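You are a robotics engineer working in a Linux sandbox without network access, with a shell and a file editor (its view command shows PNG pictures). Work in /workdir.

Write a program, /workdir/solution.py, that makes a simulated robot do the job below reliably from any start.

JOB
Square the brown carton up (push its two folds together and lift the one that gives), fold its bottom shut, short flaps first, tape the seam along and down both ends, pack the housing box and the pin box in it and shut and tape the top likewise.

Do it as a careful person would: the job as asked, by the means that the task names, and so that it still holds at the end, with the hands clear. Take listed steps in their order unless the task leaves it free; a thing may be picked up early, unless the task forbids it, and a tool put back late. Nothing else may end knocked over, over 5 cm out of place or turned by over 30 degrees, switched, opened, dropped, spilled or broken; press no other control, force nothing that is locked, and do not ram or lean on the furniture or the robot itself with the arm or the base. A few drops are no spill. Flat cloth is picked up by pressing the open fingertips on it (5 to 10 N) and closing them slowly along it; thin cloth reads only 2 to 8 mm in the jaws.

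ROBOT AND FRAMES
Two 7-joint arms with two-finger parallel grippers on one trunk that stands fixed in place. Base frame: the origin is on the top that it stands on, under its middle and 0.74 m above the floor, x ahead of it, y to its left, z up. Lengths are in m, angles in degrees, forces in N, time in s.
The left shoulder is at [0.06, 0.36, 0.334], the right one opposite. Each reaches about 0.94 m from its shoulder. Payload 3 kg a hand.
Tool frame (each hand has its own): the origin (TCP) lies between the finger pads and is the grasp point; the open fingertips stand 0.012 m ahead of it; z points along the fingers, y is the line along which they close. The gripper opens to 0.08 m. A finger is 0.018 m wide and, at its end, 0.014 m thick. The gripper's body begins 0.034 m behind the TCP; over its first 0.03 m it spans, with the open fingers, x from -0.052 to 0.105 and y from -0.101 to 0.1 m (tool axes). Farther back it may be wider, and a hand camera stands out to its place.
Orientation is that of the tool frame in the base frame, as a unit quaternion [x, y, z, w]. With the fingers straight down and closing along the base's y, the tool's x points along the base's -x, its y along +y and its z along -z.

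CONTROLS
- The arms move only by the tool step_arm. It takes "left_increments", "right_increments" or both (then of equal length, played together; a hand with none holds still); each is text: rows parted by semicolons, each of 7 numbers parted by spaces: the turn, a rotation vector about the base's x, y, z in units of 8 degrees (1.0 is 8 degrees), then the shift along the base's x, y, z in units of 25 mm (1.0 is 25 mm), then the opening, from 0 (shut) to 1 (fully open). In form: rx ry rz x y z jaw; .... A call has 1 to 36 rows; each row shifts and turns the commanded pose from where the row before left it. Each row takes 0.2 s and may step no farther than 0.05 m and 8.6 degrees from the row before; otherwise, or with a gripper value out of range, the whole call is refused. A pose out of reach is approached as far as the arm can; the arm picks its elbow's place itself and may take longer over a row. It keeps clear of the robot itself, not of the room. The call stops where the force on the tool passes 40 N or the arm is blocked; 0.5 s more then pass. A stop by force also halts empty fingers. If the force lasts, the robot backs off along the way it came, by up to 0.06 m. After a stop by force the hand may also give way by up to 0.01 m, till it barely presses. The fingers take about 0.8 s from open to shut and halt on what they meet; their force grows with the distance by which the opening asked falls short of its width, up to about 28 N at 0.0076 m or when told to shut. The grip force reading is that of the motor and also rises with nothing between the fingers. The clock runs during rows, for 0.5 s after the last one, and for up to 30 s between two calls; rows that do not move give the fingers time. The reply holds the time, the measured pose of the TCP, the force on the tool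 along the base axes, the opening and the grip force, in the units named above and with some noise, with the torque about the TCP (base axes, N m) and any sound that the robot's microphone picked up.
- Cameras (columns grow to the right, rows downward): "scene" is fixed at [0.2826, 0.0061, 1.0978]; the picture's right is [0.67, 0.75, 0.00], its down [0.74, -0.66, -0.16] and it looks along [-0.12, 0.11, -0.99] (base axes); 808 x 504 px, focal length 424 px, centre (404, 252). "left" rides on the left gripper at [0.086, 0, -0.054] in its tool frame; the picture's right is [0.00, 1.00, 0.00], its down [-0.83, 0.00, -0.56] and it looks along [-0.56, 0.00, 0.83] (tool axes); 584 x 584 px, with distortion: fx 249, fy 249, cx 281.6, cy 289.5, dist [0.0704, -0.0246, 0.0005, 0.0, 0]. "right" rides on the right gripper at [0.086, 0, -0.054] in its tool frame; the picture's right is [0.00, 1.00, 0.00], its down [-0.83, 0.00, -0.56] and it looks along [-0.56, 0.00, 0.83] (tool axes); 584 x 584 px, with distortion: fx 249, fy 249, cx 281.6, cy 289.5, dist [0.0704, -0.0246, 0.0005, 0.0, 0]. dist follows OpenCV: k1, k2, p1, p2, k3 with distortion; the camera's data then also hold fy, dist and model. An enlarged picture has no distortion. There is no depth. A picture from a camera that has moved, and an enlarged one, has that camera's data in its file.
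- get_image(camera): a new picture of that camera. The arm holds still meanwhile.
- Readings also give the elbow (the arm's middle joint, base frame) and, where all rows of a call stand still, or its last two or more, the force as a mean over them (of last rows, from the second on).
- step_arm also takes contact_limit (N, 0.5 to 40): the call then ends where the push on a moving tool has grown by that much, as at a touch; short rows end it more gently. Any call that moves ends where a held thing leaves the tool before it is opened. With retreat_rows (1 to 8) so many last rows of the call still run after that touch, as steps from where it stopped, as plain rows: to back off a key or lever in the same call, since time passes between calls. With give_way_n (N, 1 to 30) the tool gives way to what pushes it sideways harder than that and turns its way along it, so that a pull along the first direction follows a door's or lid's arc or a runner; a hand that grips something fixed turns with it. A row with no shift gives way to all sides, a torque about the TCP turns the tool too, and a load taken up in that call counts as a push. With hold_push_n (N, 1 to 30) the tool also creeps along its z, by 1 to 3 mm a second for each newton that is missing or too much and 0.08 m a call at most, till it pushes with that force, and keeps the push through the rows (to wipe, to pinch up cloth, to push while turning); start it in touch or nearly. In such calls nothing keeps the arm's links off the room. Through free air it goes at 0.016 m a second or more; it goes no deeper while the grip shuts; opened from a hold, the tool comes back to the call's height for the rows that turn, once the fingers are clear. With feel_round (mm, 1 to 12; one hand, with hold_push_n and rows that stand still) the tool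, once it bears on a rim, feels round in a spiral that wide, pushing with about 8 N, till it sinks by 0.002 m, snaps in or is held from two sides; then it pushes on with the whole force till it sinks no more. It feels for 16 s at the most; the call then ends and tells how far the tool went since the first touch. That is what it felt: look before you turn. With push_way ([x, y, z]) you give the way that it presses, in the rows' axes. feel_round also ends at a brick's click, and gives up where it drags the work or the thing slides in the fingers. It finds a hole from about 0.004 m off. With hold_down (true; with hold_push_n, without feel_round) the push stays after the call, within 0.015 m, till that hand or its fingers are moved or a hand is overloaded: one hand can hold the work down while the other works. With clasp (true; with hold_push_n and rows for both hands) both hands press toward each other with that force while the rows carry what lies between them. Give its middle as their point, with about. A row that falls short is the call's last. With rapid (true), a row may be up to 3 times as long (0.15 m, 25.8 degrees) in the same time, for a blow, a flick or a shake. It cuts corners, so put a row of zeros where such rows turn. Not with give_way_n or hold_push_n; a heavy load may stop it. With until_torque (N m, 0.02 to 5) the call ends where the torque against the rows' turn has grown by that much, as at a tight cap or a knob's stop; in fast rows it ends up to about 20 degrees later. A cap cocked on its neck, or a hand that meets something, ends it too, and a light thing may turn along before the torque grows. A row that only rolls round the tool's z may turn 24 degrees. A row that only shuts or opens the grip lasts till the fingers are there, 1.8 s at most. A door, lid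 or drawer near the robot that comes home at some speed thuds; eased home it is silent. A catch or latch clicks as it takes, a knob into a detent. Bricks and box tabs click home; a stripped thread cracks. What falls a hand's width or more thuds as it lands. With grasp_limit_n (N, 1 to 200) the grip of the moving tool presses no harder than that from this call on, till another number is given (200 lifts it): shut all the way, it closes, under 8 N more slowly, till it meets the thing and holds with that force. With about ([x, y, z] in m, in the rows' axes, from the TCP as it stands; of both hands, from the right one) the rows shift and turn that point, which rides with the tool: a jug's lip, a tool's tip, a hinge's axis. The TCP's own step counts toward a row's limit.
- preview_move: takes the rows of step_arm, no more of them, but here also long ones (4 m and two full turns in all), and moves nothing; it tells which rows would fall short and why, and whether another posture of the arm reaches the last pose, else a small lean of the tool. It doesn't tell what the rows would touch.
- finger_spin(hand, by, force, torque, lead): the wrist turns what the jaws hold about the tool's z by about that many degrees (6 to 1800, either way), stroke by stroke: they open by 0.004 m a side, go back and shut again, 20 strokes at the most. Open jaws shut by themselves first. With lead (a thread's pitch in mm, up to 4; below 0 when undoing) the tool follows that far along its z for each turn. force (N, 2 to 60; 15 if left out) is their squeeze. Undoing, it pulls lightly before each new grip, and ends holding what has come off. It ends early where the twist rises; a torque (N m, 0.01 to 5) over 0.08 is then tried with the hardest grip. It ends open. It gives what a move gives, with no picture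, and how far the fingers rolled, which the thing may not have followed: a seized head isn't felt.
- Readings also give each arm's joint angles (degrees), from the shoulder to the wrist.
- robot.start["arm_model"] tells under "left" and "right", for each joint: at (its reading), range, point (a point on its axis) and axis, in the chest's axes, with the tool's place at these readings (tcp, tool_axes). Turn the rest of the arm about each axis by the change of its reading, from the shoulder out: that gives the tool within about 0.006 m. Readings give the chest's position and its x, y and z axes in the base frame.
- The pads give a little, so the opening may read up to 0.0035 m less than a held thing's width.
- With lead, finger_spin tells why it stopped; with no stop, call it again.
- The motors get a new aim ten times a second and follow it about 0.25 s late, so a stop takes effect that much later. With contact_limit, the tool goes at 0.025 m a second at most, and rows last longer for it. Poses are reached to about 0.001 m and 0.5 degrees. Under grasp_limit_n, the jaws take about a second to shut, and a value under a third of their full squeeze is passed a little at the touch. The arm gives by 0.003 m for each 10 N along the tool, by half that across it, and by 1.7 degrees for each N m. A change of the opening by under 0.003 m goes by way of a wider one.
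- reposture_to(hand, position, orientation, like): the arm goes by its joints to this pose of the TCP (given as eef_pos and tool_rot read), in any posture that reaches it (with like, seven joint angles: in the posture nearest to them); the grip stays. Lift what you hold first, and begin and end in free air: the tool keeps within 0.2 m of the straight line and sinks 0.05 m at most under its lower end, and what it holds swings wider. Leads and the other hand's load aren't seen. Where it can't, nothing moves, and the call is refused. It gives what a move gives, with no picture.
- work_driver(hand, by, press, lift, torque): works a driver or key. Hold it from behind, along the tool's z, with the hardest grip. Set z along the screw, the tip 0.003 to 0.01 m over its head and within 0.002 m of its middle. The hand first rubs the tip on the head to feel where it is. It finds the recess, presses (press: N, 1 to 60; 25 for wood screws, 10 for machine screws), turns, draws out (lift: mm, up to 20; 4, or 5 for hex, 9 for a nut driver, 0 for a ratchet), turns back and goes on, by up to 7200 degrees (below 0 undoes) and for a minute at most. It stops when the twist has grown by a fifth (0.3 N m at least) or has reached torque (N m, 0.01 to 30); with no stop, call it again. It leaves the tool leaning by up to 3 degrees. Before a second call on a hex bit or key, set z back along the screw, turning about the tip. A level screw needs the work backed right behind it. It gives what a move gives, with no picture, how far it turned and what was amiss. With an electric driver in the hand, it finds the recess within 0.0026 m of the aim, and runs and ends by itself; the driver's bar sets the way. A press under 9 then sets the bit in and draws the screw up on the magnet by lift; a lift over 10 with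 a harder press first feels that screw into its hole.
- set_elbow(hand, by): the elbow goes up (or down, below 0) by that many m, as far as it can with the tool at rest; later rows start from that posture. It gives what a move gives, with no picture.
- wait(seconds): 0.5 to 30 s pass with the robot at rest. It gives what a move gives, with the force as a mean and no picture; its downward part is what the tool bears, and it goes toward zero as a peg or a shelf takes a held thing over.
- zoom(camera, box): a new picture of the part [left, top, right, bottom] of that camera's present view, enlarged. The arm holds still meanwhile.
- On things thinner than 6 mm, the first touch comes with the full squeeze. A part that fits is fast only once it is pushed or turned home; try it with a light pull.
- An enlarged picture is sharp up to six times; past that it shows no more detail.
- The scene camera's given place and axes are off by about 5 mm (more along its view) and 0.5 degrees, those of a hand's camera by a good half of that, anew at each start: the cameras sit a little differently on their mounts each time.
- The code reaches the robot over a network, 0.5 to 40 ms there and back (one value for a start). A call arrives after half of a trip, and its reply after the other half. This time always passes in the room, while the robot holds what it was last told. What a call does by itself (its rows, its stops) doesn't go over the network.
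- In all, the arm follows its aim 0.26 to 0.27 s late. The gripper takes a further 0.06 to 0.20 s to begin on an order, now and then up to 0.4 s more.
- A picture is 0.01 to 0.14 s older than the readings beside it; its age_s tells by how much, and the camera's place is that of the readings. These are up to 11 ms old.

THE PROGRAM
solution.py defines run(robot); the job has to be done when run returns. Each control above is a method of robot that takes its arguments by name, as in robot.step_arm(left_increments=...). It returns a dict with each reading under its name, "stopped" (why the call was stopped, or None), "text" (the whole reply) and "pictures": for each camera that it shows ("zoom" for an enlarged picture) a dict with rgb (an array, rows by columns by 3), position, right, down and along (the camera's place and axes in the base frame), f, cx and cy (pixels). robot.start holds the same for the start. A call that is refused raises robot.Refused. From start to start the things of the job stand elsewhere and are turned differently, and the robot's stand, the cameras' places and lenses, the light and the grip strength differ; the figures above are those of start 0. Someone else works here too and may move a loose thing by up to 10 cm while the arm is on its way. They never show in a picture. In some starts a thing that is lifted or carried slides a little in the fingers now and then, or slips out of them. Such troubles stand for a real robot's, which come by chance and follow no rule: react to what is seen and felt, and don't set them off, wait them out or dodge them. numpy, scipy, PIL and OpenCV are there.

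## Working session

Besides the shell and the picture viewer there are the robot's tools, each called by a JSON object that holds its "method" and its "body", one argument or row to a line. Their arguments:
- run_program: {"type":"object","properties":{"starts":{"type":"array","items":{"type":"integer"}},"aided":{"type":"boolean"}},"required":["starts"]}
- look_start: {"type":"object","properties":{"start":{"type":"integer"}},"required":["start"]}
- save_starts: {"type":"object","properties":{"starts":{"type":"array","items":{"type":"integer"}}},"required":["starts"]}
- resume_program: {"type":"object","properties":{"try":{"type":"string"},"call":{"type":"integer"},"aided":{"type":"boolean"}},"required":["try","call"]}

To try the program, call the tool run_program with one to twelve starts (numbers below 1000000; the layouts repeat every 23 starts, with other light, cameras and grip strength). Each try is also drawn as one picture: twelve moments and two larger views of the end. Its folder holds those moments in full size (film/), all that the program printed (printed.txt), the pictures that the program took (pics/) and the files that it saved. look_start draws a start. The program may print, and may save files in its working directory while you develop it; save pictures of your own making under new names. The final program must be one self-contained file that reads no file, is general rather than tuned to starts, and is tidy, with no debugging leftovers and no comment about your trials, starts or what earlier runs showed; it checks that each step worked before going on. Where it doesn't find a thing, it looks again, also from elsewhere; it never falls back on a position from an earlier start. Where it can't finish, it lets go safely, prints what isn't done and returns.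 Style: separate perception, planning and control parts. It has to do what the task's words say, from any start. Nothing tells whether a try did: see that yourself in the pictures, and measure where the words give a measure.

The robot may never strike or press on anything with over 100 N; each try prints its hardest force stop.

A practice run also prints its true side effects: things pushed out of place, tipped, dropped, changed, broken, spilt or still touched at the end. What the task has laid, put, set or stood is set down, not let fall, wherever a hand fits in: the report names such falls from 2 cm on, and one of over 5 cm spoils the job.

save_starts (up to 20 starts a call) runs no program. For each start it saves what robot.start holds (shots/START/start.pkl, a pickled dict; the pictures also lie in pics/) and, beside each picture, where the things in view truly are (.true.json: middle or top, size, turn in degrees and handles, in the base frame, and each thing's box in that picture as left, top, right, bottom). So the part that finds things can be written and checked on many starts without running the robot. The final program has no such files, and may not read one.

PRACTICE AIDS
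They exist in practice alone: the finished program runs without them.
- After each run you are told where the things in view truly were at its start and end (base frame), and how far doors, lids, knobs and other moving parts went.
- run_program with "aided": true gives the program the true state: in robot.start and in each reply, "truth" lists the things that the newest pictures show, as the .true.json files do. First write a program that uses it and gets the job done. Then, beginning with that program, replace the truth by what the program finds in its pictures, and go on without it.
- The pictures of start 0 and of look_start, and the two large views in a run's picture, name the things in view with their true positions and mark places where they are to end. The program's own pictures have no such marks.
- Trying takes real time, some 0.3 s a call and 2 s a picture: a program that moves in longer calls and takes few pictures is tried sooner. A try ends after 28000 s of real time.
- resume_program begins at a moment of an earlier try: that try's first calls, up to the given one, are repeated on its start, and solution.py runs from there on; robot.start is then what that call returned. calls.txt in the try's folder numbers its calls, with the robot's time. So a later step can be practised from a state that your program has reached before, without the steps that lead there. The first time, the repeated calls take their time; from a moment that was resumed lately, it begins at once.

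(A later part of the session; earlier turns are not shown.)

```bash
cd /workdir; cat src/f_control.py src/g_bench.py
```

```text
# ======================================================================================
# Control
# ======================================================================================

class Rig:
    """The robot's controls in terms of poses. It keeps the arms of its room up to date."""

    def __init__(self, robot):
        self.robot, self.readings, self.sounds = robot, {}, ""
        self.room = Room({})
        self._note(robot.start)
        self.jaws = dict.fromkeys(ARM_NAME, JAW_SPAN)

    def _note(self, reply):
        self.readings.update(reply)
        self.room.joints.update({arm: np.array(self._read(arm, "joint angles")) for arm in ARM_NAME})
        self.sounds += " ".join(line for line in reply.get("text", "").splitlines() if line.startswith("heard"))
        return reply

    def _read(self, arm, name):
        return self.readings[f"{ARM_NAME[arm]}_{name}"]

    def _judge(self, reply, exact=True):
        """Whether a call has ended at a touch that was asked for. Other stops are troubles."""
        stop = self._note(reply)["stopped"]
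        if stop and "held thing left" in stop:
            raise Trouble("a thing slipped out of the fingers")
        if stop and "as much as was asked" not in stop:
            raise Blocked(stop)
        if exact and "out of reach" in reply["text"]:
            raise Blocked("an arm fell short of its aim")
        return bool(stop)

    def tool(self, arm):
        return pose(self._read(arm, "eef_pos"), Rotation.from_quat(self._read(arm, "tool_rot")).as_matrix())

    def force(self, arm):
        return np.array(self._read(arm, "contact_force"))

    def opening(self, arm):
        return self._read(arm, "opening")

    def listen(self):
        """The sounds since the last time of listening."""
        sounds, self.sounds = self.sounds, ""
        return sounds

    def view(self, arm=None):
        """A new view from a hand's camera, or from the scene camera."""
        camera = ARM_NAME.get(arm, "scene")
        return View(self._note(self.robot.get_image(camera=camera))["pictures"][camera], self.room.blockers(arm))

    def play(self, ways, stride=0.02, swing=5, rest=1, exact=True, **manner):
        """Shifts and turns each hand as its way does, from wherever it is aimed now."""
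        rows = {arm: [] for arm in ways}
        for leg in range(max(map(len, ways.values())) - 1):
            ends = {arm: [way[min(leg + i, len(way) - 1)] for i in (0, 1)] for arm, way in ways.items()}
            count = max(steps_between(*pair, stride, swing) for pair in ends.values())
            for arm, pair in ends.items():
                shift, spin = difference(*pair)
                rows[arm] += [np.r_[spin / 8, shift / 0.025] / count] * count
        for arm in ways:
            rows[arm] = [" ".join(f"{value:.5f}" for value in (*row, self.jaws[arm] / JAW_SPAN))
                         for row in rows[arm] + [np.zeros(6)] * rest]
        for first in range(0, max(map(len, rows.values())), 36):
            increments = {f"{ARM_NAME[arm]}_increments": "; ".join(rows[arm][first:first + 36]) for arm in ways}
            try:
                if self._judge(self.robot.step_arm(**increments, **manner), exact):
                    return True
            except self.robot.Refused as refusal:
                raise Blocked(f"a move was refused: {refusal}") from refusal
        return False

    def go(self, ways, **manner):
        """Leads each hand from where it is through the poses of its way."""
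        return self.play({arm: [self.tool(arm), *way] for arm, way in ways.items()}, **manner)

    def shift(self, arm, by, **manner):
        return self.go({arm: [moved(self.tool(arm), by)]}, **manner)

    def feel(self, arm, by, force=2.5, stride=0.002):
        """Creeps along a shift till the tool touches something; tells whether it has."""
        return self.shift(arm, by, stride=stride, contact_limit=force)

    def bear(self, arm, direction, force, way=None, rest=8, **manner):
        """Pushes in a direction with a steady force, at rest or along a way."""
        self.play({arm: way or [self.tool(arm)]}, rest=rest, hold_push_n=force,
                  push_way=[float(value) for value in direction], **manner)

    def set_jaws(self, jaws, rest=4):
        self.jaws.update(jaws)
        self.go({arm: [] for arm in jaws}, rest=rest)

    def travel(self, arm, goal):
        """Takes an arm to a posture, round whatever is in the way."""
        for attempt in range(6):
            for corner in route(self.room, arm, goal, seed=attempt) or ():
                if not self._swing(arm, corner, 20 if attempt else 55):
                    break
            if np.abs(self.room.joints[arm] - goal).max() < 12:
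                return
        raise Blocked(f"the {ARM_NAME[arm]} arm found no way")

    def _swing(self, arm, goal, most):
        """A straight joint move in pieces. Where a piece is refused, the tool alone is led a little on."""
        start = self.room.joints[arm]
        for joints in np.linspace(start, goal, int(np.ceil((np.abs(goal - start).max() - 0.3) / most)) + 1)[1:]:
            tool = tool_pose(arm, joints)
            try:
                self._judge(self.robot.reposture_to(
                    hand=ARM_NAME[arm], position=tool[:3, 3].tolist(), like=joints.tolist(),
                    orientation=Rotation.from_matrix(tool[:3, :3]).as_quat().tolist()))
            except self.robot.Refused:
                line = np.linspace(self.room.joints[arm], joints, 6)[1:]
                self.go({arm: [tool_pose(arm, q) for q in line if np.abs(q - self.room.joints[arm]).max() <= 20]}, exact=False)
                return False
        return True

    def begin(self, arm, ways, touch=()):
        """Takes an arm to the beginning of the best of the ways, and returns that way."""
        found = [option for way in ways for option in options(self.room, arm, way, touch)]
        for option in ranked(self.room, arm, found)[:4]:
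            if route(self.room, arm, option.path[0]):
                self.travel(arm, option.path[0])
                return option.way
        raise Blocked(f"the {ARM_NAME[arm]} arm cannot get at it")

    def begin_both(self, ways, touch):
        pair = paired(self.room, ways, touch)
        if not pair:
            raise Blocked("the arms cannot both get at it")
        self.rest(list(pair)[1])
        for arm, option in pair.items():
            self.travel(arm, option.path[0])

    def rest(self, *arms):
        for arm in arms:
            self.travel(arm, REST)
# ======================================================================================
# The job: keeping track of the things
# ======================================================================================

GUN_EXTENT = cuboid((-0.154, -0.063, 0), (0.154, 0.063, 2 * GUN_HALF_THICKNESS))
FLAT_EXTENT = cuboid((-OPEN_END, -(LENGTH + WIDTH) / 2, 0), (OPEN_END, (LENGTH + WIDTH) / 2, 3 * BOARD))


class Bench:
    """Knows where the things are, and looks for them."""

    def __init__(self, rig):
        self.rig, self.room = rig, rig.room
        self.frames = {}                 # of the boxes, the gun and the flat carton
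        self.sizes = dict(BOX_SIZE)      # as each box lies
        self.side = None                 # of the fold that gives; the tape gun lies there too
        self.tube, self.opening = None, 0.0
        self.carton = None

    def put(self, name, frame):
        extent = {GUN: GUN_EXTENT, CARTON: FLAT_EXTENT}[name] if name not in self.sizes else box_shape(self.sizes[name])[0]
        self.frames[name] = frame
        self.room.blocks[name] = [Block.around(frame, extent)]

    def put_tube(self, frame, opening):
        self.tube, self.opening = frame, opening
        self.room.blocks[CARTON] = [Block.around(frame, tube_shape(opening, self.side)[0])]

    def put_carton(self, carton):
        self.carton = carton
        self.room.blocks[CARTON] = [Block.around(*board) for board in carton.boards()]

    def view_from(self, arm, tools):
        self.rig.begin(arm, [[tool] for tool in tools])
        return self.rig.view(arm)

    def view_over(self, arm, place, height):
        sides = [turn(Z, yaw) @ X for yaw in range(0, 360, 45)]
        return self.view_from(arm, [hand_down(vec(*place[:2], height) + 0.02 * side, side) for side in sides])

    def overviews(self, arm):
        """A view ahead, and one over the arm's own side of the table."""
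        return [self.view_from(arm, [hand_down((0.32, arm * 0.13, 0.52), -X)]),
                self.view_from(arm, [hand_down((0.27, arm * 0.36, 0.48), X)])]

    # ---- what lies on the table

    def pick_out(self, name, views, floor=0.0):
        """Notes where a thing is if one of the views shows it well, and tells whether one does."""
        def best(find, *details):
            return max((find(view, *details) for view in views), key=lambda m: m.agreement * m.visible)

        if name in self.sizes:
            lies = [self.sizes[name]] + [BOX_SIZE[name][order] for order in ([0, 1, 2], [0, 2, 1], [1, 2, 0])]
            match = first_good(best(find_box, BOX_COLOUR[name], size, floor) for size in lies)
        else:
            match = best(find_gun if name == GUN else find_flat_carton)
        if not match.good(0.6):
            return False
        if name in self.sizes:
            self.sizes[name] = match.size
        self.put(name, raised(flat_pose(*match.values), floor))
        return True

    def search(self, name):
        """Looks for a thing from place after place."""
        self.rig.rest(LEFT, RIGHT)
        if self.pick_out(name, [self.rig.view()]):
            return
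        for arm in ARM_NAME:
            for place in ((0.2, 0), (0.25, arm * 0.3), (0.2, arm * 0.6), (0, arm * 0.6), (0.45, arm * 0.3)):
                if self.pick_out(name, [self.view_over(arm, place, 0.47)]):
                    return
            self.rig.rest(arm)
        raise Trouble(f"the {name} is nowhere to be seen")

    def survey(self):
        views = [view for arm in ARM_NAME for view in self.overviews(arm)]
        if leaflet := find_leaflet(views[::2]):
            frame, first, last = leaflet
            self.room.blocks["leaflet"] = [Block.around(frame, cuboid((-0.008, first, 0), (0.05, last, LEAFLET_HEIGHT)))]
        for name in (*BOX_SIZE, GUN, CARTON):
            if not self.pick_out(name, views):
                self.search(name)
        self.side = LEFT if sum(giving_side(view, self.frames[CARTON]) for view in views) > 0 else RIGHT

    def look_at(self, arm, name):
        if not self.pick_out(name, [self.view_over(arm, self.frames[name][:2, 3] + (0.03, 0), 0.36)]):
            self.search(name)
        return self.frames[name]

    def approach(self, arm, name, ways_for, touch):
        """Brings a hand over a thing, looks at it from there, and returns the way for where it is.

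        There is no way (None) if it is not where it was thought to be.
        """
        self.rig.begin(arm, ways_for(self.frames[name]), touch)
        if not self.pick_out(name, [self.rig.view(arm)], self.frames[name][2, 3]):
            self.search(name)
            return None
        here = self.rig.tool(arm)
        near = [way for way in ways_for(self.frames[name]) if steps_between(here, way[0], 0.025, 12) == 1]
        found = ranked(self.room, arm, [option for way in near for option in
                                        options(self.room, arm, [here, *way], touch, self.room.joints[arm][None])])
        return found[0].way[1:] if found else None

    # ---- the carton

    def find_tube(self):
        """Looks at the carton on its long wall, and tells how far it is open."""
        arm, middle = -self.side, carry_points(self.tube, tube_shape(self.opening, self.side)[0].mean(0))
        for height in (0.39, 0.5):
            tools = [hand_down((x, middle[1] + y, height), X) for x in (0.33, 0.37) for y in (0, arm * 0.04)]
            match = fit_tube(self.view_from(arm, tools), self.tube, self.side, self.opening)
            if match.good():
                self.put_tube(flat_pose(*match.values[:3]), match.values[3])
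                return self.opening
        raise Trouble("the carton is not to be seen")

    def find_carton(self, doubts=(), arm=None):
        """Looks at the standing carton from above, and returns the view."""
        arm = arm or -self.side
        self.rig.rest(-arm)
        for above in (0.17, 0.28):
            view = self.view_over(arm, (self.carton.x, self.carton.y), self.carton.middle + OPEN_END + above)
            carton, match = fit_carton(view, self.carton, doubts)
            if match.good():
                self.put_carton(carton)
                return view
        raise Trouble("the carton is not to be seen")

    def packed(self, name, floor):
        """Whether a box lies in the carton's middle, clear of where the short flaps swing."""
        view, carton = self.find_carton(), self.carton
        match = find_box(view, BOX_COLOUR[name], self.sizes[name], floor)
        frame = raised(flat_pose(*match.values), floor)
        corners = carry_points(np.linalg.inv(carton.frame) @ frame, box_shape(self.sizes[name])[0])
        reach = np.abs(corners).max(0)
        if match.good(0.5, 0.4) and reach[0] < WIDTH / 2 + 0.015 and reach[1] < LENGTH / 2:
            self.put(name, frame)
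            return reach[1] < LENGTH / 2 - FLAP + 0.008
        return False

    def taped(self):
        """Whether tape lies along the whole seam and down both ends."""
        if not seam_taped(self.find_carton(), self.carton):
            return False
        for end in (self.side, -self.side):
            self.rig.rest(end)
            place = vec(0, end * 0.15, self.carton.top + 0.08)
            tools = [self.carton.frame @ hand_down(place, turn(Z, yaw) @ Y * end) for yaw in (0, 25, -25)]
            if not end_taped(self.view_from(-end, tools), self.carton, end):
                return False
        return True
```

```bash
cd /workdir; sed -n 1,270p src/h_job.py
```

```text
# ======================================================================================
# The job: its steps
# ======================================================================================

WORK_X = 0.2                             # the carton is worked on here, between the arms and clear of the post
ASIDE = {"housing box": (0.25, 0.268), "pin box": (0.265, 0.358)}      # on the side away from the gun
OVERBEND = 136                           # the walls keep square once they have been this far
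PINCH = 0.011                            # the jaws' aim as they crease a short flap


class Job:
    """Each step begins from what the bench knows, so it can be taken up again after a trouble."""

    def __init__(self, robot):
        self.rig = Rig(robot)
        self.room, self.bench = self.rig.room, Bench(self.rig)
        self.gun_home = None             # where the gun belongs, while it is away from there
        self.stack = {}                  # the heights of the boxes in the carton

    @property
    def side(self):
        return self.bench.side

    @property
    def carton(self):
        return self.bench.carton

    def steps(self):
        return [("look the table over", self.survey),
                ("set the boxes aside", self.park_boxes),
                ("square the carton up", self.square_up),
                ("stand it bottom up", self.stand_up),
                ("fold the bottom's short flaps", self.fold_short_flaps),
                ("fold the bottom's long flaps", self.fold_long_flaps),
                ("tape the bottom", self.tape),
                ("turn the carton upright", self.turn_upright),
                ("pack the boxes", self.pack_boxes),
                ("fold the top's short flaps", self.fold_short_flaps),
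                ("fold the top's long flaps", self.fold_long_flaps),
                ("tape the top", self.tape)]

    def do(self):
        steps = self.steps()
        while steps and self.attempt(*steps[0]):
            del steps[0]
        with suppress(Trouble):
            self.rig.rest(LEFT, RIGHT)
        print("Not done: " + "; ".join(name for name, _ in steps) + "." if steps else "The carton is packed and taped.")

    def attempt(self, name, step):
        for _ in range(5):
            try:
                step()
                return True
            except Trouble as trouble:
                print(f"While trying to {name}: {trouble}.")
                self.let_go()
        return False

    def let_go(self):
        """Opens the hands a little and lifts them clear."""
        rig = self.rig
        for arm in ARM_NAME:
            self.room.loads[arm] = NO_LOAD
            with suppress(Trouble):
                if rig.opening(arm) > 0.004:
                    rig.set_jaws({arm: min(max(rig.opening(arm) + 0.012, 0.06), JAW_SPAN)})
                if rig.tool(arm)[2, 3] < 0.3:
                    rig.shift(arm, Z * min(0.32 - rig.tool(arm)[2, 3], 0.18), stride=0.01, exact=False)
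        for arm in ARM_NAME:
            with suppress(Trouble):
                rig.rest(arm)

    def survey(self):
        self.rig.go({arm: [raised(self.rig.tool(arm), max(0.48 - self.rig.tool(arm)[2, 3], 0))] for arm in ARM_NAME},
                    stride=0.04, exact=False)
        self.rig.rest(LEFT, RIGHT)
        self.bench.survey()
        self.rig.rest(-self.side)

    def drag(self, arm, way, force=6, reach=0.02):
        """Follows a drag way with the fingertips pressed on the thing."""
        rig = self.rig
        if rig.go({arm: [way[0], raised(way[1], 0.012)]}, stride=0.01, contact_limit=10) or not rig.feel(arm, -Z * reach):
            raise Trouble("the fingertips did not find what they were to drag")
        rig.bear(arm, -Z, force)
        rig.bear(arm, -Z, force, way[1:-1], rest=1, stride=0.01, swing=2.5)
        rig.shift(arm, way[-1][:3, 3] - way[-2][:3, 3])

    # ---- the boxes

    def park_boxes(self):
        for name in sorted(BOX_SIZE, key=lambda name: -self.bench.frames[name][0, 3]):
            goal = mirrored(flat_pose(*ASIDE[name], 0), -self.side)
            if not np.allclose(self.bench.frames[name], goal):
                self.carry_box(name, goal, 0.045)

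    def pack_boxes(self):
        bench = self.bench
        for name in sorted(set(BOX_SIZE) - set(self.stack), key=lambda name: bench.sizes[name][2]):
            floor = BOARD + sum(self.stack.values())
            for _ in range(3):
                if bench.packed(name, floor):
                    break
                self.rig.rest(-self.side)
                self.carry_box(name, raised(self.carton.frame, floor), self.carton.middle + OPEN_END + 0.015, narrow=True)
            else:
                raise Trouble(f"the {name} does not lie in the carton's middle")
            self.stack[name] = bench.sizes[name][2]

    def reach_box(self, name, goal, height, narrow):
        """Brings the hand over a box and returns the way to carry it. One out of reach is dragged out first."""
        rig, bench, arm, touch = self.rig, self.bench, self.side, (name, "table") + (CARTON, *BOX_SIZE) * narrow

        def grip_ways(frame):
            return box_ways(frame, bench.sizes[name], goal, height, narrow)

        def drag_ways(frame):
            start = flat_pose(*frame[:2, 3], 0)
            out = flat_pose(WORK_X, np.clip(start[1, 3], -0.15, 0.15), 0)
            return [drag_way(press_pose(0, 0, bench.sizes[name][2], yaw, 35, turn(Z, arm * toward) @ X), [start, out])
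                    for yaw in (0, 180, 180 - arm * 90) for toward in (0, 45)]

        for _ in range(5):
            if best_score(self.room, arm, grip_ways(bench.frames[name]), touch) > 0.08:
                rig.set_jaws({arm: JAW_SPAN - 0.004})
                if way := bench.approach(arm, name, grip_ways, touch):
                    return way
            elif way := bench.approach(arm, name, drag_ways, touch):
                rig.set_jaws({arm: 0})
                self.drag(arm, way)
                bench.put(name, moved(bench.frames[name], way[-2][:3, 3] - way[1][:3, 3]))
        raise Trouble(f"the {name} is out of reach")

    def carry_box(self, name, goal, height, narrow=False):
        rig, arm = self.rig, self.side
        above, pick, lifted, over, put, away = self.reach_box(name, goal, height, narrow)
        width = self.bench.sizes[name][1]
        rig.go({arm: [above, raised(pick, 0.055)]})
        if rig.go({arm: [pick]}, stride=0.005, contact_limit=6):
            raise Trouble(f"a finger met something beside the {name}")
        rig.set_jaws({arm: 0}, rest=6)
        if abs(rig.opening(arm) + 0.002 - width) > 0.005:
            raise Trouble(f"the fingers missed the {name}")
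        try:
            self.set_down(arm, [lifted, over, put])
        except Blocked:
            self.set_down(arm, [raised(rig.tool(arm), lifted[2, 3] - rig.tool(arm)[2, 3]), lifted, raised(pick, HOVER)])
            raise
        rig.set_jaws({arm: width + 0.01})
        self.bench.put(name, goal)
        rig.go({arm: [raised(put, 0.015), away]})

    def set_down(self, arm, way):
        """Takes what the hand holds along a way, and lowers it at the end till it stands."""
        self.rig.go({arm: way}, stride=0.015)
        if not self.rig.feel(arm, -Z * (HOVER + 0.012)):
            raise Blocked("a held thing found no ground")

    # ---- squaring up

    def square_up(self):
        if self.bench.tube is None or self.bench.find_tube() < 25:
            self.draw_flat_carton()
        if self.bench.opening < 78:
            self.raise_walls(self.bench.opening)
            self.rig.rest(self.side)
            self.bench.find_tube()
        if abs(self.bench.opening - 90) > 12:
            raise Trouble("the carton does not stay square")

    def draw_flat_carton(self):
        side, arm, bench = self.side, -self.side, self.bench
        goal, to_tube = flat_pose(WORK_X + 0.005, side * (WIDTH / 2 - 0.055), 0), pose(-Y * side * WIDTH / 2)
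        self.rig.rest(side)
        frame = bench.look_at(arm, CARTON) if bench.tube is None else bench.tube @ np.linalg.inv(to_tube)
        for _ in range(4):
            frames = [frame, flat_pose(WORK_X, 0.6 * frame[1, 3] + 0.4 * goal[1, 3], 0), goal]
            presses = [press_pose(x, -side * y, 3 * BOARD, yaw) for x in (0, 0.05) for y in (0.05, 0.11) for yaw in range(0, 360, 90)]
            way = self.rig.begin(arm, [drag_way(press, frames) for press in presses], (CARTON, "table"))
            self.rig.set_jaws({arm: JAW_SPAN})
            self.drag(arm, way)
            bench.put(CARTON, goal)
            frame = bench.look_at(arm, CARTON)
            if steps_between(frame, goal, 0.012, 3) == 1:
                return bench.put_tube(frame @ to_tube, 2)
        raise Trouble("the flat carton does not come to the middle")

    def raise_walls(self, first):
        """Pushes the two folds together and lifts the one that gives, from an opening to past square."""
        rig, side = self.rig, self.side
        tube = moved(self.bench.tube, -side * slid(first))

        def ways(*stations):
            return {arm: [tube @ mirrored(hand(*station), side) for station in stations]
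                    for arm, hand in ((-side, stop_pose), (side, lift_pose))}

        openings = [first] + [opening for opening in (5, 10, 20, 30, 40, 50, 60, 70, 80, 93) if opening > first]
        plan = ways((first, -0.015), *((opening, 0) for opening in openings))
        plan[side] += ways((110, 0), (OVERBEND, 0))[side]
        rig.begin_both({arm: [raised(way[0], 0.05), *way] for arm, way in plan.items()}, (CARTON, "table"))
        rig.set_jaws({-side: 0.06, side: 0})
        if rig.go({arm: way[:1] for arm, way in plan.items()}, stride=0.005, contact_limit=8):
            raise Trouble("a hand came down on the carton")
        squeeze, needed = 0.002, 21 if first < 25 else 2
        rig.go(ways((first, squeeze)), stride=0.004, rest=3)
        while (force := side * rig.force(side)[1]) < needed:
            if squeeze > 0.016:
                raise Trouble("the hands found no carton between them")
            step = np.clip((needed + 3 - force) / 5000, 0.0005, 0.003)
            rig.play(ways((first, squeeze), (first, squeeze + step)), rest=3)
            squeeze += step
        eased = np.interp(openings, (5, 10, 20, 30, 40), (0, 0.0005, 0.002, 0.004, 0.005))
        stations = list(zip(openings, squeeze - eased + eased[0]))
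        for leg in zip(stations, stations[1:]):
            rig.play(ways(*leg), stride=0.005, rest=3)
            if leg[1][0] > 25 and side * rig.force(side)[1] > 25:
                raise Trouble("the fold does not give")
        self.bench.put_tube(moved(tube, side * slid(90)), 90)
        rig.bear(side, -Z, 12, hold_down=True)
        rig.go({-side: [moved(rig.tool(-side), -side * Y * 0.01), moved(rig.tool(-side), -side * Y * 0.035 + Z * 0.02)]}, stride=0.005)
        rig.rest(-side)
        arc = ways(*((opening, 0) for opening in np.linspace(93, OVERBEND, 7)))[side]
        rig.bear(side, -Z, 12, arc, rest=45, stride=0.005)
        rig.play({side: [arc[-1], *(raised(tool, 0.008) for tool in arc[::-1]), raised(arc[0], 0.05)]}, stride=0.004)

    # ---- turning it over

    def clasp(self, stations):
        """Takes the carton between the fingertips through stations (centre, roll, lean, lean_to)."""
        rig = self.rig

        def off(arm, station):
            return raised(clasp_pose(arm, *station, gap=0.016), 0.012)

        ways = {arm: [clasp_pose(arm, *station) for station in stations] for arm in ARM_NAME}
        rig.set_jaws(dict.fromkeys(ARM_NAME, 0))
        rig.begin_both({arm: [off(arm, stations[0]), *way, off(arm, stations[-1])] for arm, way in ways.items()}, (CARTON,))
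        rig.go({arm: [clasp_pose(arm, *stations[0], gap=gap) for gap in (0.008, 0.002)] for arm in ARM_NAME}, stride=0.004)
        rig.go({arm: [] for arm in ARM_NAME}, rest=10, clasp=True, hold_push_n=10)
        span = [left[1, 3] - right[1, 3] for left, right in ((rig.tool(LEFT), rig.tool(RIGHT)), (ways[LEFT][0], ways[RIGHT][0]))]
        if abs(span[0] - span[1]) > 0.012:
            raise Trouble("the hands found no carton between them")
        rig.play(ways, stride=0.01, clasp=True, hold_push_n=10)
        rig.go({arm: [moved(rig.tool(arm), arm * Y * 0.008), moved(rig.tool(arm), arm * Y * 0.018 + Z * 0.012)]
                for arm in ARM_NAME}, stride=0.004)

    def stand_up(self):
        if not self.carton:
            start, air, end = raised(self.bench.tube, WIDTH / 2 + BOARD), pose((0.235, 0, 0.19)), pose((WORK_X, 0, OPEN_END))
            roll = 97 * self.side
            try:
                self.clasp([(start, 0, 26, 8), (raised(start, 0.03), 0, 26, 8)]
                           + [(air, part, 26, 8) for part in np.linspace(0, roll, 11)]
                           + [(raised(end, 0.02), roll, 26, 8), (end, roll, 26, 8)])
            except Trouble:
                self.let_go()
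                self.bench.find_tube()
                raise
            self.bench.put_carton(Carton(WORK_X, 0, 0, OPEN_END))
        self.bench.find_carton()

    def shift_carton(self, goal):
        """Slides the standing carton to a place, with light fingertips on its long flaps."""
        rig, arm = self.rig, -self.side
        for tries in range(6):
            carton, slack = self.carton, 1 + tries / 3
            if steps_between(carton.frame, goal, 0.004 * slack, 1.2 * slack) == 1:
                return
            above = 0.045 * cos(carton.bends["+x"]) / sin(carton.bends["+x"])
```

```bash
cd /workdir; sed -n 270,490p src/h_job.py; cat dev/drive.py dev/build.py dev/ed.py dev/lg.py
```

```text
            above = 0.045 * cos(carton.bends["+x"]) / sin(carton.bends["+x"])
            presses = [press_pose(0, 0, carton.top + above, yaw) for yaw in (0, 180)]
            way = rig.begin(arm, [drag_way(press, [carton.frame, goal]) for press in presses], (CARTON,))
            rig.set_jaws({arm: JAW_SPAN})
            self.drag(arm, way, force=5, reach=0.02 + above)
            self.bench.put_carton(replace(carton, x=goal[0, 3], y=goal[1, 3], yaw=yaw_of(goal)))
            self.bench.find_carton()
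        raise Trouble("the carton does not come to its place")

    def turn_upright(self):
        below, middle = 0.019, SHUT_END + 0.0015
        if self.carton.middle > middle:
            self.bench.find_carton()
            self.shift_carton(flat_pose(WORK_X, 0, 0))
            start, air = raised(self.carton.frame, self.carton.middle - below), pose((0.235, 0, 0.18))
            end = pose((WORK_X, 0, middle + below))
            self.clasp([(start, 176, 27, 9), (raised(start, 0.025), 176, 27, 9)]
                       + [(air, roll, 27, 9) for roll in np.linspace(176, -18, 21)]
                       + [(raised(end, 0.03), -18, 27, 20), (end, -18, 27, 20)])
            self.bench.put_carton(Carton(WORK_X, 0, 0, middle))
        self.bench.find_carton()

    # ---- the flaps

    def fold_short_flaps(self):
        """Each is folded by the arm from the other side, which has more room there."""
        for arm in (-self.side, self.side):
            flap = "+y" if arm == RIGHT else "-y"
            if self.carton.bends[flap] < 80:
                self.bench.find_carton([flap], arm)
                if self.carton.bends[flap] < 20:
                    self.fold_flap(arm, flap)
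                self.crease_flap(arm, flap)

    def fold_long_flaps(self):
        self.bench.find_carton(LONG_FLAPS)
        for flap in LONG_FLAPS:
            if self.carton.bends[flap] < 20:
                self.fold_flap(-self.side, flap)

    def fold_flap(self, arm, flap):
        """Leads an upright flap down to level by its edge. It springs half way back."""
        rig = self.rig
        ways = [[raised(way[0], 0.03), *way] for way in edge_ways(self.carton, flap, range(0, 91, 5))]
        _, first, *arc = rig.begin(arm, ways, (CARTON,))
        rig.set_jaws({arm: 0})
        rig.go({arm: [raised(first, 0.006)]}, stride=0.01)
        if not rig.feel(arm, -Z * 0.013, force=2, stride=0.001):
            raise Trouble("the fingertips missed a flap's edge")
        arc = [raised(tool, rig.tool(arm)[2, 3] - first[2, 3] - 0.0008) for tool in arc]
        if rig.go({arm: arc}, stride=0.004, rest=3, contact_limit=25):
            raise Trouble("a flap is in the way of another")
        rig.go({arm: [*arc[:6:-2], raised(arc[7], 0.05)]}, stride=0.008)
        self.bench.put_carton(replace(self.carton, bends={**self.carton.bends, flap: SPRUNG}))
        self.bench.find_carton([flap], arm)
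        if self.carton.bends[flap] < 20:
            raise Trouble("a flap did not follow the fingertips")

    def crease_flap(self, arm, flap):
        """Pinches a short flap against its wall, so that it stays down by itself."""
        rig = self.rig
        way = rig.begin(arm, [[raised(way[0], 0.04), *way] for way in crease_ways(self.carton, flap)], (CARTON,))
        rig.set_jaws({arm: CREASE_JAWS})
        if rig.go({arm: way}, stride=0.005, contact_limit=20):
            raise Trouble("a finger met the carton's rim")
        for jaws, rest in ((0.05, 3), (0.03, 3), (PINCH, 12)):
            rig.set_jaws({arm: jaws}, rest)
        pinched = rig.opening(arm)
        for jaws in (0.03, 0.05, CREASE_JAWS):
            rig.set_jaws({arm: jaws}, rest=2)
        rig.go({arm: [way[-3], way[-5], raised(way[-5], 0.1)]}, stride=0.008)
        if not PINCH + 0.0003 < pinched < 0.02:
            raise Trouble("a short flap escaped the pinch")
        self.bench.put_carton(replace(self.carton, bends={**self.carton.bends, flap: CREASED}))

    # ---- the tape

    def tape(self):
        if self.gun_home is not None:
            self.take_gun()
            self.return_gun()
        if self.carton.bends["+x"] > 80 and self.bench.taped():
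            return
        self.bench.find_carton()
        self.bring_to_tape()
        plan = plan_taping(self.room, self.side, self.carton, gun_grip())
        if not plan or plan.score <= 0:
            raise Trouble("the arms have no room to tape")
        if self.hold(plan.holder, JAW_SPAN, 25) > 0.004:
            raise Trouble("the long flaps do not shut")
        self.take_gun()
        try:
            self.run_tape(plan)
        except Blocked:
            self.break_off()
            raise
        self.return_gun()
        if not self.bench.taped():
            raise Trouble("the tape does not lie along the seam and down both ends")

    def bring_to_tape(self):
        def rating(carton):
            plan = plan_taping(self.room, self.side, carton, gun_grip())
            return plan.score if plan else -1

        places = [replace(self.carton, x=x, y=0.024 * self.side, yaw=self.side - 2, shear=0) for x in (0.205, 0.19, 0.18)]
        self.shift_carton(max(places, key=rating).frame)

    def hold(self, option, jaws, force):
        """The free hand presses on the carton's top and keeps that up. Returns how high over the top it stays."""
        rig, arm = self.rig, -self.side
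        rig.travel(arm, option.path[0])
        rig.set_jaws({arm: jaws})
        press = option.way[-1]
        rig.go({arm: [raised(press, 0.006)]}, stride=0.005, contact_limit=30)
        rig.bear(arm, -Z, force, rest=12, hold_down=True)
        return rig.tool(arm)[2, 3] - press[2, 3]

    def run_tape(self, plan):
        """Rolls the gun up one end, along the seam and down the other end, and tips it to cut."""
        rig, arm, legs, along = self.rig, self.side, plan.legs, self.carton.frame[:3, 1]

        def roll(leg, direction, force, **manner):
            rig.bear(arm, direction, force)
            rig.bear(arm, direction, force, legs[leg], **{"rest": 1, "stride": 0.004, "swing": 2, **manner})

        flaps_up = self.room.blocks[CARTON]
        self.room.blocks[CARTON] = [Block.around(*board) for board in self.carton.shut.boards()]
        try:
            rig.travel(arm, plan.gun.path[0])
            rig.go({arm: legs["near"]}, stride=0.005)
            if not rig.feel(arm, -along * 0.025, force=3):
                raise Blocked("the roller found no wall")
            roll("up", -along, 7)
            rig.play({arm: legs["over"]}, stride=0.003)
            roll("lock", -Z, 8)
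        except Trouble:
            self.room.blocks[CARTON] = flaps_up
            raise
        self.bench.put_carton(self.carton.shut)
        rig.shift(-arm, Z * 0.012, stride=0.004)
        rig.rest(-arm)
        roll("along", -Z, 8, stride=0.005)
        self.hold(plan.backstop, 0, 20)
        roll("end", -Z, 8)
        rig.play({arm: legs["round"]}, stride=0.003)
        roll("down", along, 6)
        rig.listen()
        roll("cut", along, 6, rest=6, swing=1.5)
        if "snap" not in rig.listen():
            raise Blocked("the tape was not cut")
        rig.play({arm: legs["away"]}, stride=0.005)
        rig.shift(-arm, Z * 0.03, stride=0.006)
        rig.rest(-arm)

    def break_off(self):
        """Draws the gun up and away from the carton till its tape parts, and puts it back."""
        rig, arm = self.rig, self.side
        outward = np.sign(rig.tool(arm)[1, 3] - self.carton.y) * Y
        rig.shift(arm, outward * 0.02 + Z * 0.02, stride=0.005, exact=False)
        rig.shift(arm, X * 0.1 + Z * 0.13, stride=0.005, exact=False)
        if rig.tool(-arm)[2, 3] < 0.3:
            rig.shift(-arm, Z * 0.08, stride=0.006, exact=False)
        self.return_gun()

    def free_gun(self):
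        """Looks at the gun, and slides it a little if it lies too near the arm's foot to be gripped."""
        rig, arm, touch = self.rig, self.side, (GUN, "table")
        for _ in range(3):
            frame = self.bench.look_at(arm, GUN)
            outward = frame[:2, 3] - (SHOULDER[0], -arm * SHOULDER[1])
            spots = [frame] + [moved(frame, np.r_[outward / np.linalg.norm(outward) * by, 0]) for by in (0.02, 0.03, 0.06)]
            spot = next((spot for spot in spots if best_score(self.room, arm, [gun_way(spot)], touch) > 0.2), None)
            if spot is frame:
                return frame
            if spot is None:
                break
            presses = [press_pose(*ROLL[:2], 2 * GUN_HALF_THICKNESS, yaw, lean, X) for yaw in (0, 90, 180) for lean in (15, 35)]
            way = rig.begin(arm, [drag_way(press, [frame, spot], 0.03) for press in presses], touch)
            rig.set_jaws({arm: 0})
            self.drag(arm, way, force=8)
            self.bench.put(GUN, spot)
        raise Trouble("the tape gun is out of reach")

    def take_gun(self):
        rig, arm, frame = self.rig, self.side, self.free_gun()
        above, pick = rig.begin(arm, [gun_way(frame)], (GUN, "table"))
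        rig.set_jaws({arm: 0.06})
        if rig.go({arm: [pick]}, stride=0.005, contact_limit=6):
            raise Trouble("a finger met something beside the tape gun's handle")
        rig.set_jaws({arm: 0}, rest=8)
        if not 0.017 < rig.opening(arm) < 0.025:
            raise Trouble("the fingers missed the tape gun's handle")
        if self.gun_home is None:
            self.gun_home = frame
        del self.room.blocks[GUN]
        self.room.loads[arm] = gun_load(gun_grip())
        rig.go({arm: [above]}, stride=0.01)

    def return_gun(self):
        rig, arm = self.rig, self.side
        _, home = rig.begin(arm, [gun_way(self.gun_home)], ("table",))
        self.set_down(arm, [raised(home, HOVER)])
        rig.set_jaws({arm: 0.06}, rest=6)
        self.room.loads[arm] = NO_LOAD
        self.bench.put(GUN, self.gun_home)
        self.gun_home = None
        rig.shift(arm, Z * 0.05)
        rig.rest(arm)


def run(robot):
    Job(robot).do()
"""dev harness: logs, pickles the job at each stage, resumes."""
import sys,pickle,json,time,os,traceback,glob
sys.path.insert(0,'/workdir/dev')
import numpy as np, main
from main import *
np.set_printoptions(precision=4,suppress=True,linewidth=200)
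class Proxy:
    def __init__(s,robot,n0=0,verbose=False):
        s._r=robot; s.n=n0; s.start=robot.start; s.Refused=robot.Refused; s.truth=robot.start.get('truth'); s.verbose=verbose; s.t=robot.start['time_s']; s.pic=0
    def __getattr__(s,name):
        f=getattr(s._r,name)
        def call(**kw):
            try: r=f(**kw)
            except s.Refused as e:
                print(f'   [{s.n}] REFUSED {name} {str(e)[:60]}',*(refusal(kw) if name=='reposture_to' else ())); raise
            s.n+=1; s.t=r.get('time_s',s.t)
            if name in('get_image','zoom'):
                s.pic+=1
                if 'truth' in r: s.truth=r['truth']
                if kw.get('camera')=='scene': print(f'   [{s.n}|pic{s.pic}] scene',truth('carton'))
            extra=[l[:260] for l in r.get('text','').split('\n') if name in('step_arm','reposture_to','wait') and l and not l.startswith(('time_s','left_','right_','chest')) and 'so far' not in l and 'joints allow' not in l]
            if name=='step_arm' and (s.verbose or [e for e in extra if 'as much as' not in e]):
                hs=[h for h in('left','right') if h+'_increments' in kw]
                print(f'   [{s.n}]',*[f"{h[0]} p{np.round(r[h+'_eef_pos'],4).tolist()} F{r[h+'_contact_force']} o{r[h+'_opening']} q{np.round(r[h+'_joint angles']).astype(int).tolist()}" for h in hs],{k:v for k,v in kw.items() if 'incr' not in k and k!='push_way'} or '',*extra)
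            elif extra and name!='step_arm': print(f'   [{s.n}] {name}',*extra)
            return r
        return call
P=None; QUIET=[False]; JOB=[None]
def refusal(kw):
    import sc
    job=JOB[0]; arm=1 if kw['hand']=='left' else -1; a=job.room.joints[arm]; b=np.array(kw['like']); o=Option(0,None,np.linspace(a,b,10))
    return kw['hand'],a.round().astype(int).tolist(),b.round().astype(int).tolist(),sc.parts(job.room,arm,o),sc.who(job.room,arm,o)
def short(n): return n.replace('brown carton','C').replace(' bottom flap','B').replace(' top flap','T').replace(' wall','W').replace('left','l').replace('right','r').replace('front','f').replace('back','k').replace(' ','')
def truth(*keys):
    if keys==('carton',):
        T={short(t['name']):t for t in P.truth or [] if 'carton' in t['name']}
        W=[np.array(T[k]['centre']) for k in('ClW','CrW','CfW','CkW') if k in T]
        return ' '.join(f"{k[1:]}:"+(f"{t['now']:.0f}" if 'now' in t else f"{t.get('centre',t.get('top'))},{t.get('yaw')}") for k,t in sorted(T.items()))
    return ' '.join(f"{short(t['name'])}:"+(f"{t['now']:.0f}" if 'now' in t else f"{t.get('centre',t.get('top'))},{t.get('yaw')}"+(f",t{t['tilt']}" if t.get('tilt') else '')) for t in sorted(P.truth or [],key=lambda t:t['name']) if any(k in t['name'] for k in keys))
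def spy(name,keys):
    f=getattr(main,name)
    def g(*a,**k):
        r=f(*a,**k); m=r[-1] if isinstance(r,tuple) else r
        if name in('fit_tube','fit_carton'):
            v=a[0]; pickle.dump((name,(v.rgb,v.frame,v.focal,v.centre,v.lens,v.blockers),a[1:],P.truth),open(f'fit_{P.n:04d}.pkl','wb'))
        if QUIET[0]: return r
        if name=='find_box': keys[:]=[{'blue':'housing','green':'pin box'}[a[1]]]
        print(f'   [{P.n}|pic{P.pic}] {name}',(f'{m.values.round(3).tolist()} a{m.agreement:.2f} v{m.visible:.2f}' if isinstance(m,Match) else m),'|',truth(*keys)); return r
    setattr(main,name,g)
def spies():
    for n,k in (('find_box',['box']),('find_gun',['gun']),('find_flat_carton',['carton']),('fit_tube',['carton']),('fit_carton',['carton'])): spy(n,k)
    for n in('seam_taped','end_taped'): spy(n,[])
    rk=main.ranked
    def ranked(room,arm,found):
        r=rk(room,arm,found)
        if not r or r[0].score<0.5: print(f'   [{P.n}] plan {ARM_NAME[arm]}',f'{r[0].score:.2f} {r[0].path[0].round().astype(int).tolist()}' if r else f'NONE best {max([o.score for o in found],default=-9):.2f}')
        return r
    main.ranked=ranked
def run(robot,resume=None,until=None,verbose=False,extra=None,once=True):
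    global P
    spies()
    if resume:
        k,n,job=pickle.load(open(glob.glob(f'/workdir/runs/{resume[0]:03d}_*/state_{resume[1]}.pkl')[0],'rb')); P=Proxy(robot,n,verbose); job.rig.robot=P
    else: k=0; P=Proxy(robot,0,verbose); job=Job(P)
    steps=job.steps(); JOB[0]=job
    try:
        for i in range(k,len(steps)+1):
            job.rig.robot=None; pickle.dump((i,P.n,job),open(f'state_{i}.pkl','wb')); job.rig.robot=P
            if i==len(steps) or i==until: print(f'== reached {i} call {P.n} t {P.t:.0f}'); break
            print(f'== {i} {steps[i][0]} call {P.n} t {P.t:.0f}'); QUIET[0]=i==0
            if once: steps[i][1]()
            elif not job.attempt(*steps[i]): print('GAVE UP'); break
        if extra: extra(job,P)
    except Exception:
        print('FAILED',''.join(traceback.format_exc().splitlines(True)[-9:]))
def job_at(robot,tr,stage,n=0,verbose=False):
    global P
    spies()
    k,_,job=pickle.load(open(glob.glob(f'/workdir/runs/{tr:03d}_*/state_{stage}.pkl')[0],'rb')); P=Proxy(robot,n,verbose); job.rig.robot=P; job.rig._note(robot.start); JOB[0]=job
    return job
def quiet(robot,**k):
    out=sys.stdout; t=time.time()
    with open('log.txt','w',buffering=1) as f:
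        sys.stdout=f
        try: run(robot,**{'once':False,**k})
        finally: sys.stdout=out
    L=open('log.txt').read().split('\n'); print(*[l[:170] for l in L if l.startswith(('While','GAVE','FAILED','== reached','main.','Not done')) or 'Error' in l][-12:],f'real {time.time()-t:.0f}s',sep='\n')
import glob,sys
def source(): return '\n\n'.join(open(f).read() for f in sorted(glob.glob('/workdir/src/[a-z]_*.py')))
if __name__=='__main__':
    s=source(); open('/workdir/dev/main.py','w').write(s); compile(s,'main','exec')
    if len(sys.argv)>1: open('/workdir/solution.py','w').write(s)
def sub(f,*pairs):
    p='/workdir/'+f; s=open(p).read()
    for a,b in zip(pairs[::2],pairs[1::2]):
        assert s.count(a)>=1,('missing',a)
        s=s.replace(a,b)
    open(p,'w').write(s)
import sys,glob,re
d=glob.glob(f'/workdir/runs/{sys.argv[1]}*')[0]; a,b=(int(x) for x in sys.argv[2:4]) if len(sys.argv)>3 else (0,99999); n=0
for l in open(d+'/log.txt'):
    m=re.match(r'   \[(\d+)',l) or re.search(r'call (\d+)',l)
    if m: n=int(m.group(1))
    if not a<=n<=b: continue
    if len(sys.argv)<4 and re.match(r'   \[\d+\] [lr] p',l) and 'limit at' not in l and 'slip' not in l and 'left the' not in l and 'reach' not in l: continue
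    l=l.rstrip()
    if 'q' not in sys.argv: l=re.sub(r' q\[[^\]]*\]','',l)
    for x,y in (("the force on the tool changed by as much as was asked; the commanded pose now lies on the row's line, as far along as the tool got",'TOUCH'),("(the readings are from after the stop); the commanded pose is now the measured one",''),("'hold_push_n'",'push'),("'contact_limit'",'lim'),(', ',','),('the force on the tool passed its limit at','FORCE'),('REFUSED reposture_to it found no way there; nothing moved','REFUSED')): l=l.replace(x,y)
    print(re.sub(r'(?<![0-9])0[.]','.',l.strip())[:250])
```

```bash
cd /workdir; ls runs | tail -8; python3 dev/lg.py 076_start1 | cut -c1-200 | head -150
```

```text
070_start0
071_start0
072_start0
073_start0
074_start0
075_start0
076_start1
076_start15
== 0 look the table over call 0 t 0
== 1 set the boxes aside call 20 t 32
[26|pic5] find_box [.194,-.103,100.191] a.87 v1.00 | housingbox:[.193,-.101,.015],100.0
[37|pic6] find_box [.002,-.162,137.391] a1.00 v.98 | pinbox:[.004,-.161,.02],-43.0
[44] plan left .49 [-4,71,89,125,-75,79,-102]
[47|pic7] find_box [.199,-.15,136.733] a1.00 v1.00 | pinbox:[.2,-.149,.02],-43.0
[47] plan left .47 [-4,68,88,126,-73,76,-103]
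== 2 square the carton up call 54 t 104
[60|pic8] find_flat_carton [.119,.2,.093] a1.00 v.50 | :[.115,.115,.002],90.0 fB:0 fT:0 inside:[.16,.115,.089],90.0 kB:0 kT:0 kW:178 lB:0 lT:0 lW:2
[63|pic9] scene :[.115,.115,.002],90.0 inside:[.16,.115,.089],90.0
[63|pic9] find_flat_carton [.104,.195,.245] a1.00 v.64 | :[.115,.115,.002],90.0 inside:[.16,.115,.089],90.0
[73|pic10] find_flat_carton [.216,.049,-2.077] a.91 v.99 | :[.209,-.039,.002],88.0 fB:0 fT:0 inside:[.254,-.041,.089],88.0 kB:0 kT:0 kW:178 lB:0 lT:0 lW:2
[82|pic11] find_flat_carton [.207,.032,-2.962] a.99 v.83 | :[.199,-.055,.002],87.0 fB:0 fT:0 inside:[.243,-.058,.089],87.0 kB:0 kT:0 kW:178 lB:0 lT:0 lW:2
[90] l p[.2529,.2603,.0154] F[.0,.2,-.1] o.0001 r p[.2149,-.1971,.0133] F[.5,.3,-.9] o.0603 {lim: 8} stopped in row 12 (left hand): FORCE 40 N
While trying to square the carton up: stopped in row 12 (left hand): FORCE 40 N .
[93] r p[.215,-.1973,.1637] F[1.4,1.1,.1] o.0722  right hand out of reach,approached as far as the arm can: row 16 (row 16: joint 1,6 at its end (1 is at the shoulder); short by .01 m and .0 degrees)
[101|pic12] fit_tube [.199,-.052,-2.677,1.894] a1.00 v1.00 | :[.199,-.055,.002],87.0 fB:0 inside:[.243,-.058,.089],87.0 kB:0 kW:178 lB:0 lW:2
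[111|pic13] find_flat_carton [.204,.033,-2.292] a1.00 v1.00 | :[.201,-.055,.002],87.0 fB:0 fT:0 inside:[.245,-.057,.089],87.0 kB:0 kT:0 kW:178 lB:0 lT:0 lW:2
While trying to square the carton up: a hand came down on the carton.
[123] r p[.2153,-.1949,.164] F[-.2,-.3,.3] o.0719  right hand out of reach,approached as far as the arm can: row 16 (row 16: joint 1,6 at its end (1 is at the shoulder); short by .011 m and .0 degrees
[131|pic14] fit_tube [.2,-.052,-2.097,1.913] a1.00 v1.00 | :[.201,-.055,.002],87.0 fB:0 inside:[.245,-.057,.089],87.0 kB:0 kW:178 lB:0 lW:2
[140|pic15] find_flat_carton [.205,.032,-2.069] a1.00 v1.00 | :[.203,-.056,.002],88.0 fB:0 fT:0 inside:[.247,-.057,.089],88.0 kB:0 kT:0 kW:178 lB:0 lT:0 lW:2
[180|pic16] fit_tube [.181,-.108,-9.203,-3.339] a.99 v1.00 | :[.185,-.116,.002],80.0 fB:0 inside:[.229,-.124,.089],80.0 kB:0 kW:178 lB:0 lW:2
While trying to square the carton up: the carton does not stay square.
[189|pic17] fit_tube [.183,-.109,-9.414,-2.668] a1.00 v1.00 | :[.185,-.116,.002],80.0 fB:0 inside:[.229,-.124,.089],80.0 kB:0 kW:178 lB:0 lW:2
[201|pic18] find_flat_carton [.209,.026,-2.558] a1.00 v1.00 | :[.206,-.062,.002],87.0 fB:0 fT:0 inside:[.25,-.064,.089],87.0 kB:0 kT:0 kW:178 lB:0 lT:-0 lW:2
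[244|pic19] fit_tube [.207,-.054,-4.084,.873] a1.00 v1.00 | :[.209,-.058,.002],85.0 fB:0 fT:0 inside:[.253,-.061,.089],85.0 kB:0 kT:0 kW:178 lB:0 lT:-0 lW:2
While trying to square the carton up: the carton does not stay square.
[251|pic20] fit_tube [.208,-.055,-4.157,1.925] a1.00 v1.00 | :[.209,-.058,.002],85.0 fB:0 inside:[.253,-.061,.089],85.0 kB:0 kW:178 lB:0 lW:2
[261|pic21] find_flat_carton [.206,.032,-1.673] a1.00 v1.00 | :[.203,-.056,.002],88.0 fB:0 fT:0 inside:[.248,-.057,.089],88.0 kB:0 kT:0 kW:178 lB:0 lT:-0 lW:2
[270] l p[.2467,.2618,.0152] F[-.4,-.1,-.2] o.0001 r p[.2197,-.1972,.0145] F[.8,-.3,.1] o.0599 {lim: 8} stopped in row 12 (left hand): FORCE 40 N
While trying to square the carton up: stopped in row 12 (left hand): FORCE 40 N .
[273] r p[.2187,-.1971,.1651] F[-.4,.2,.2] o.072  right hand out of reach,approached as far as the arm can: row 16 (row 16: joint 1,6 at its end (1 is at the shoulder); short by .011 m and .0 degrees)
GAVE UP
```

```bash
cd /workdir; python3 dev/lg.py 076_start1 146 176 | cut -c1-190; echo ......; python3 dev/lg.py 076_start1 208 240 | cut -c1-190
```

```text
[147] l p[.248,.2616,.0653] F[.2,1.3,.4] o.0001 r p[.2172,-.197,.0633] F[-.8,.1,.2] o.0602
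[148] l p[.248,.2605,.0157] F[.2,-.6,.0] o.0001 r p[.2173,-.1964,.0143] F[-.4,.0,.0] o.0602 {lim: 8}
[149] l p[.247,.2471,.0154] F[1.0,8.0,.2] o.0001 r p[.216,-.1832,.013] F[.7,-8.8,3.5] o.0602
[150] l p[.2467,.2466,.0154] F[1.8,16.7,-1.1] o.0001 r p[.2159,-.1829,.0129] F[-1.3,-14.3,4.1] o.0603
[151] l p[.247,.2465,.0154] F[2.7,19.3,.5] o.0001 r p[.2159,-.1828,.0129] F[-2.1,-17.8,3.4] o.0603
[152] l p[.247,.2461,.0155] F[3.2,21.3,.0] o.0001 r p[.2146,-.1828,.0129] F[-3.3,-21.5,1.8] o.0602
[153] l p[.2472,.2454,.0246] F[3.5,21.2,1.2] o.0001 r p[.2147,-.1828,.013] F[-3.5,-20.8,1.8] o.0604
[154] l p[.2481,.2435,.0391] F[2.6,20.9,1.8] o.0001 r p[.2149,-.1828,.013] F[-2.4,-22.5,.7] o.0604
[155] l p[.2492,.2369,.0679] F[2.3,15.6,3.5] o.0001 r p[.2161,-.1826,.0131] F[-2.3,-14.3,-1.1] o.0602
[156] l p[.2532,.2267,.0953] F[2.2,8.6,3.0] o.0001 r p[.217,-.1822,.013] F[-1.6,-9.6,-1.3] o.0603
[157] l p[.2566,.2235,.119] F[.7,7.0,3.5] o.0001 r p[.2168,-.1699,.013] F[-1.7,-8.2,-.2] o.0602
[158] l p[.2602,.2134,.1405] F[-.1,2.6,.3] o.0001 r p[.2179,-.1687,.0135] F[-.6,-2.1,-1.0] o.06
[159] l p[.2639,.2012,.1573] F[1.2,3.5,.3] o.0001 r p[.2177,-.1645,.0191] F[-.9,-2.8,-.7] o.06
[160] l p[.2664,.1854,.1685] F[-.5,5.3,-.9] o.0001 r p[.2189,-.1585,.0313] F[-1.0,-7.0,2.1] o.06
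[161] l p[.2698,.1669,.1773] F[.8,3.2,.7] o.0001 r p[.2182,-.1562,.0397] F[.1,-4.0,.9] o.06
[162] l p[.2689,.1299,.1817] F[-.9,6.6,9.1] o.0001 r p[.2181,-.1733,.0448] F[-1.6,-8.5,-1.3] o.06
[163] l p[.2693,.1295,.1816] F[-1.6,6.0,10.9] o.0001 {push: 12,'hold_down': True}
[164] r p[.2175,-.2066,.064] F[.2,.2,-.3] o.06
[170] l p[.2649,.0144,.0373] F[-.1,-.1,-.1] o.0001 {push: 12}
[171] l p[.2652,.0149,.0275] F[-1.8,2.4,12.0] o.0001 {push: 12}
[172] l p[.2652,.0148,.0275] F[-1.8,2.6,11.6] o.0001 {push: 12}
[173] l p[.2687,.1202,.0835] F[-.2,.1,-.2] o.0001
[174] l p[.2691,.1274,.1257] F[-.7,.2,-1.0] o.0001
......
[210] l p[.2533,.2542,.0648] F[-.6,.6,.4] o.0001 r p[.2193,-.2037,.0636] F[.1,.2,-.1] o.06
[211] l p[.253,.2543,.0151] F[.5,.7,-.5] o.0001 r p[.2195,-.2032,.0141] F[.5,.8,.3] o.06 {lim: 8}
[212] l p[.2529,.24,.0153] F[.9,6.4,-.1] o.0001 r p[.2188,-.1902,.0139] F[-.8,-6.1,-.5] o.0602
[213] l p[.2536,.2395,.0152] F[1.2,14.0,.6] o.0001 r p[.2183,-.1893,.0135] F[-1.0,-15.4,2.1] o.0601
[214] l p[.2535,.2394,.0153] F[2.3,20.2,1.0] o.0001 r p[.2178,-.189,.0135] F[-1.3,-21.3,5.2] o.0601
[215] l p[.2536,.2392,.0154] F[2.8,23.4,.3] o.0001 r p[.2178,-.189,.0135] F[-2.4,-22.4,5.6] o.0601
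[216] l p[.2541,.2386,.0236] F[4.1,22.9,1.0] o.0001 r p[.2178,-.1891,.0135] F[-3.3,-23.1,4.6] o.0601
[217] l p[.2542,.2367,.0395] F[3.0,20.5,3.0] o.0001 r p[.2178,-.189,.0136] F[-3.6,-23.1,5.0] o.0602
[218] l p[.2564,.2299,.0687] F[2.3,16.8,4.7] o.0001 r p[.2174,-.1883,.0137] F[-4.0,-18.8,2.8] o.0602
[219] l p[.2598,.2197,.0954] F[1.4,10.8,6.4] o.0001 r p[.2189,-.1879,.0136] F[-3.1,-11.7,2.1] o.0602
[220] l p[.2626,.2148,.1208] F[1.4,6.9,4.9] o.0001 r p[.2199,-.1763,.0135] F[-1.3,-8.6,.2] o.0601
[221] l p[.2667,.2065,.1395] F[.0,.6,.1] o.0001 r p[.2203,-.1738,.0138] F[-.3,-.2,-.8] o.0601
[222] l p[.2704,.1929,.1573] F[.2,.1,.6] o.0001 r p[.221,-.1699,.018] F[.0,-1.1,-.2] o.0601
[223] l p[.2728,.1769,.1696] F[.9,.0,.4] o.0001 r p[.2211,-.1643,.0283] F[.3,1.1,.7] o.0601
[224] l p[.2765,.159,.1776] F[.5,-.2,.3] o.0001 r p[.2202,-.1611,.0389] F[.5,-.4,.2] o.0601
[225] l p[.274,.1211,.1785] F[.1,.8,-.1] o.0001 r p[.2188,-.1774,.0438] F[-.6,-.1,.1] o.0601
[226] l p[.2743,.1209,.1545] F[-1.1,-.2,.5] o.0001 {push: 12,'hold_down': True}
[227] r p[.2195,-.2121,.0634] F[-.3,.3,.1] o.0601
[235] l p[.2702,.0075,.0282] F[2.4,3.7,12.7] o.0001 {push: 12}
[236] l p[.27,.0071,.0282] F[.7,2.7,12.6] o.0001 {push: 12}
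[237] l p[.27,.0071,.0282] F[.6,3.1,11.7] o.0001 {push: 12}
[238] l p[.2734,.1131,.0841] F[.3,1.1,-.7] o.0001
[239] l p[.2732,.1199,.1266] F[.2,-.5,.0] o.0001
```

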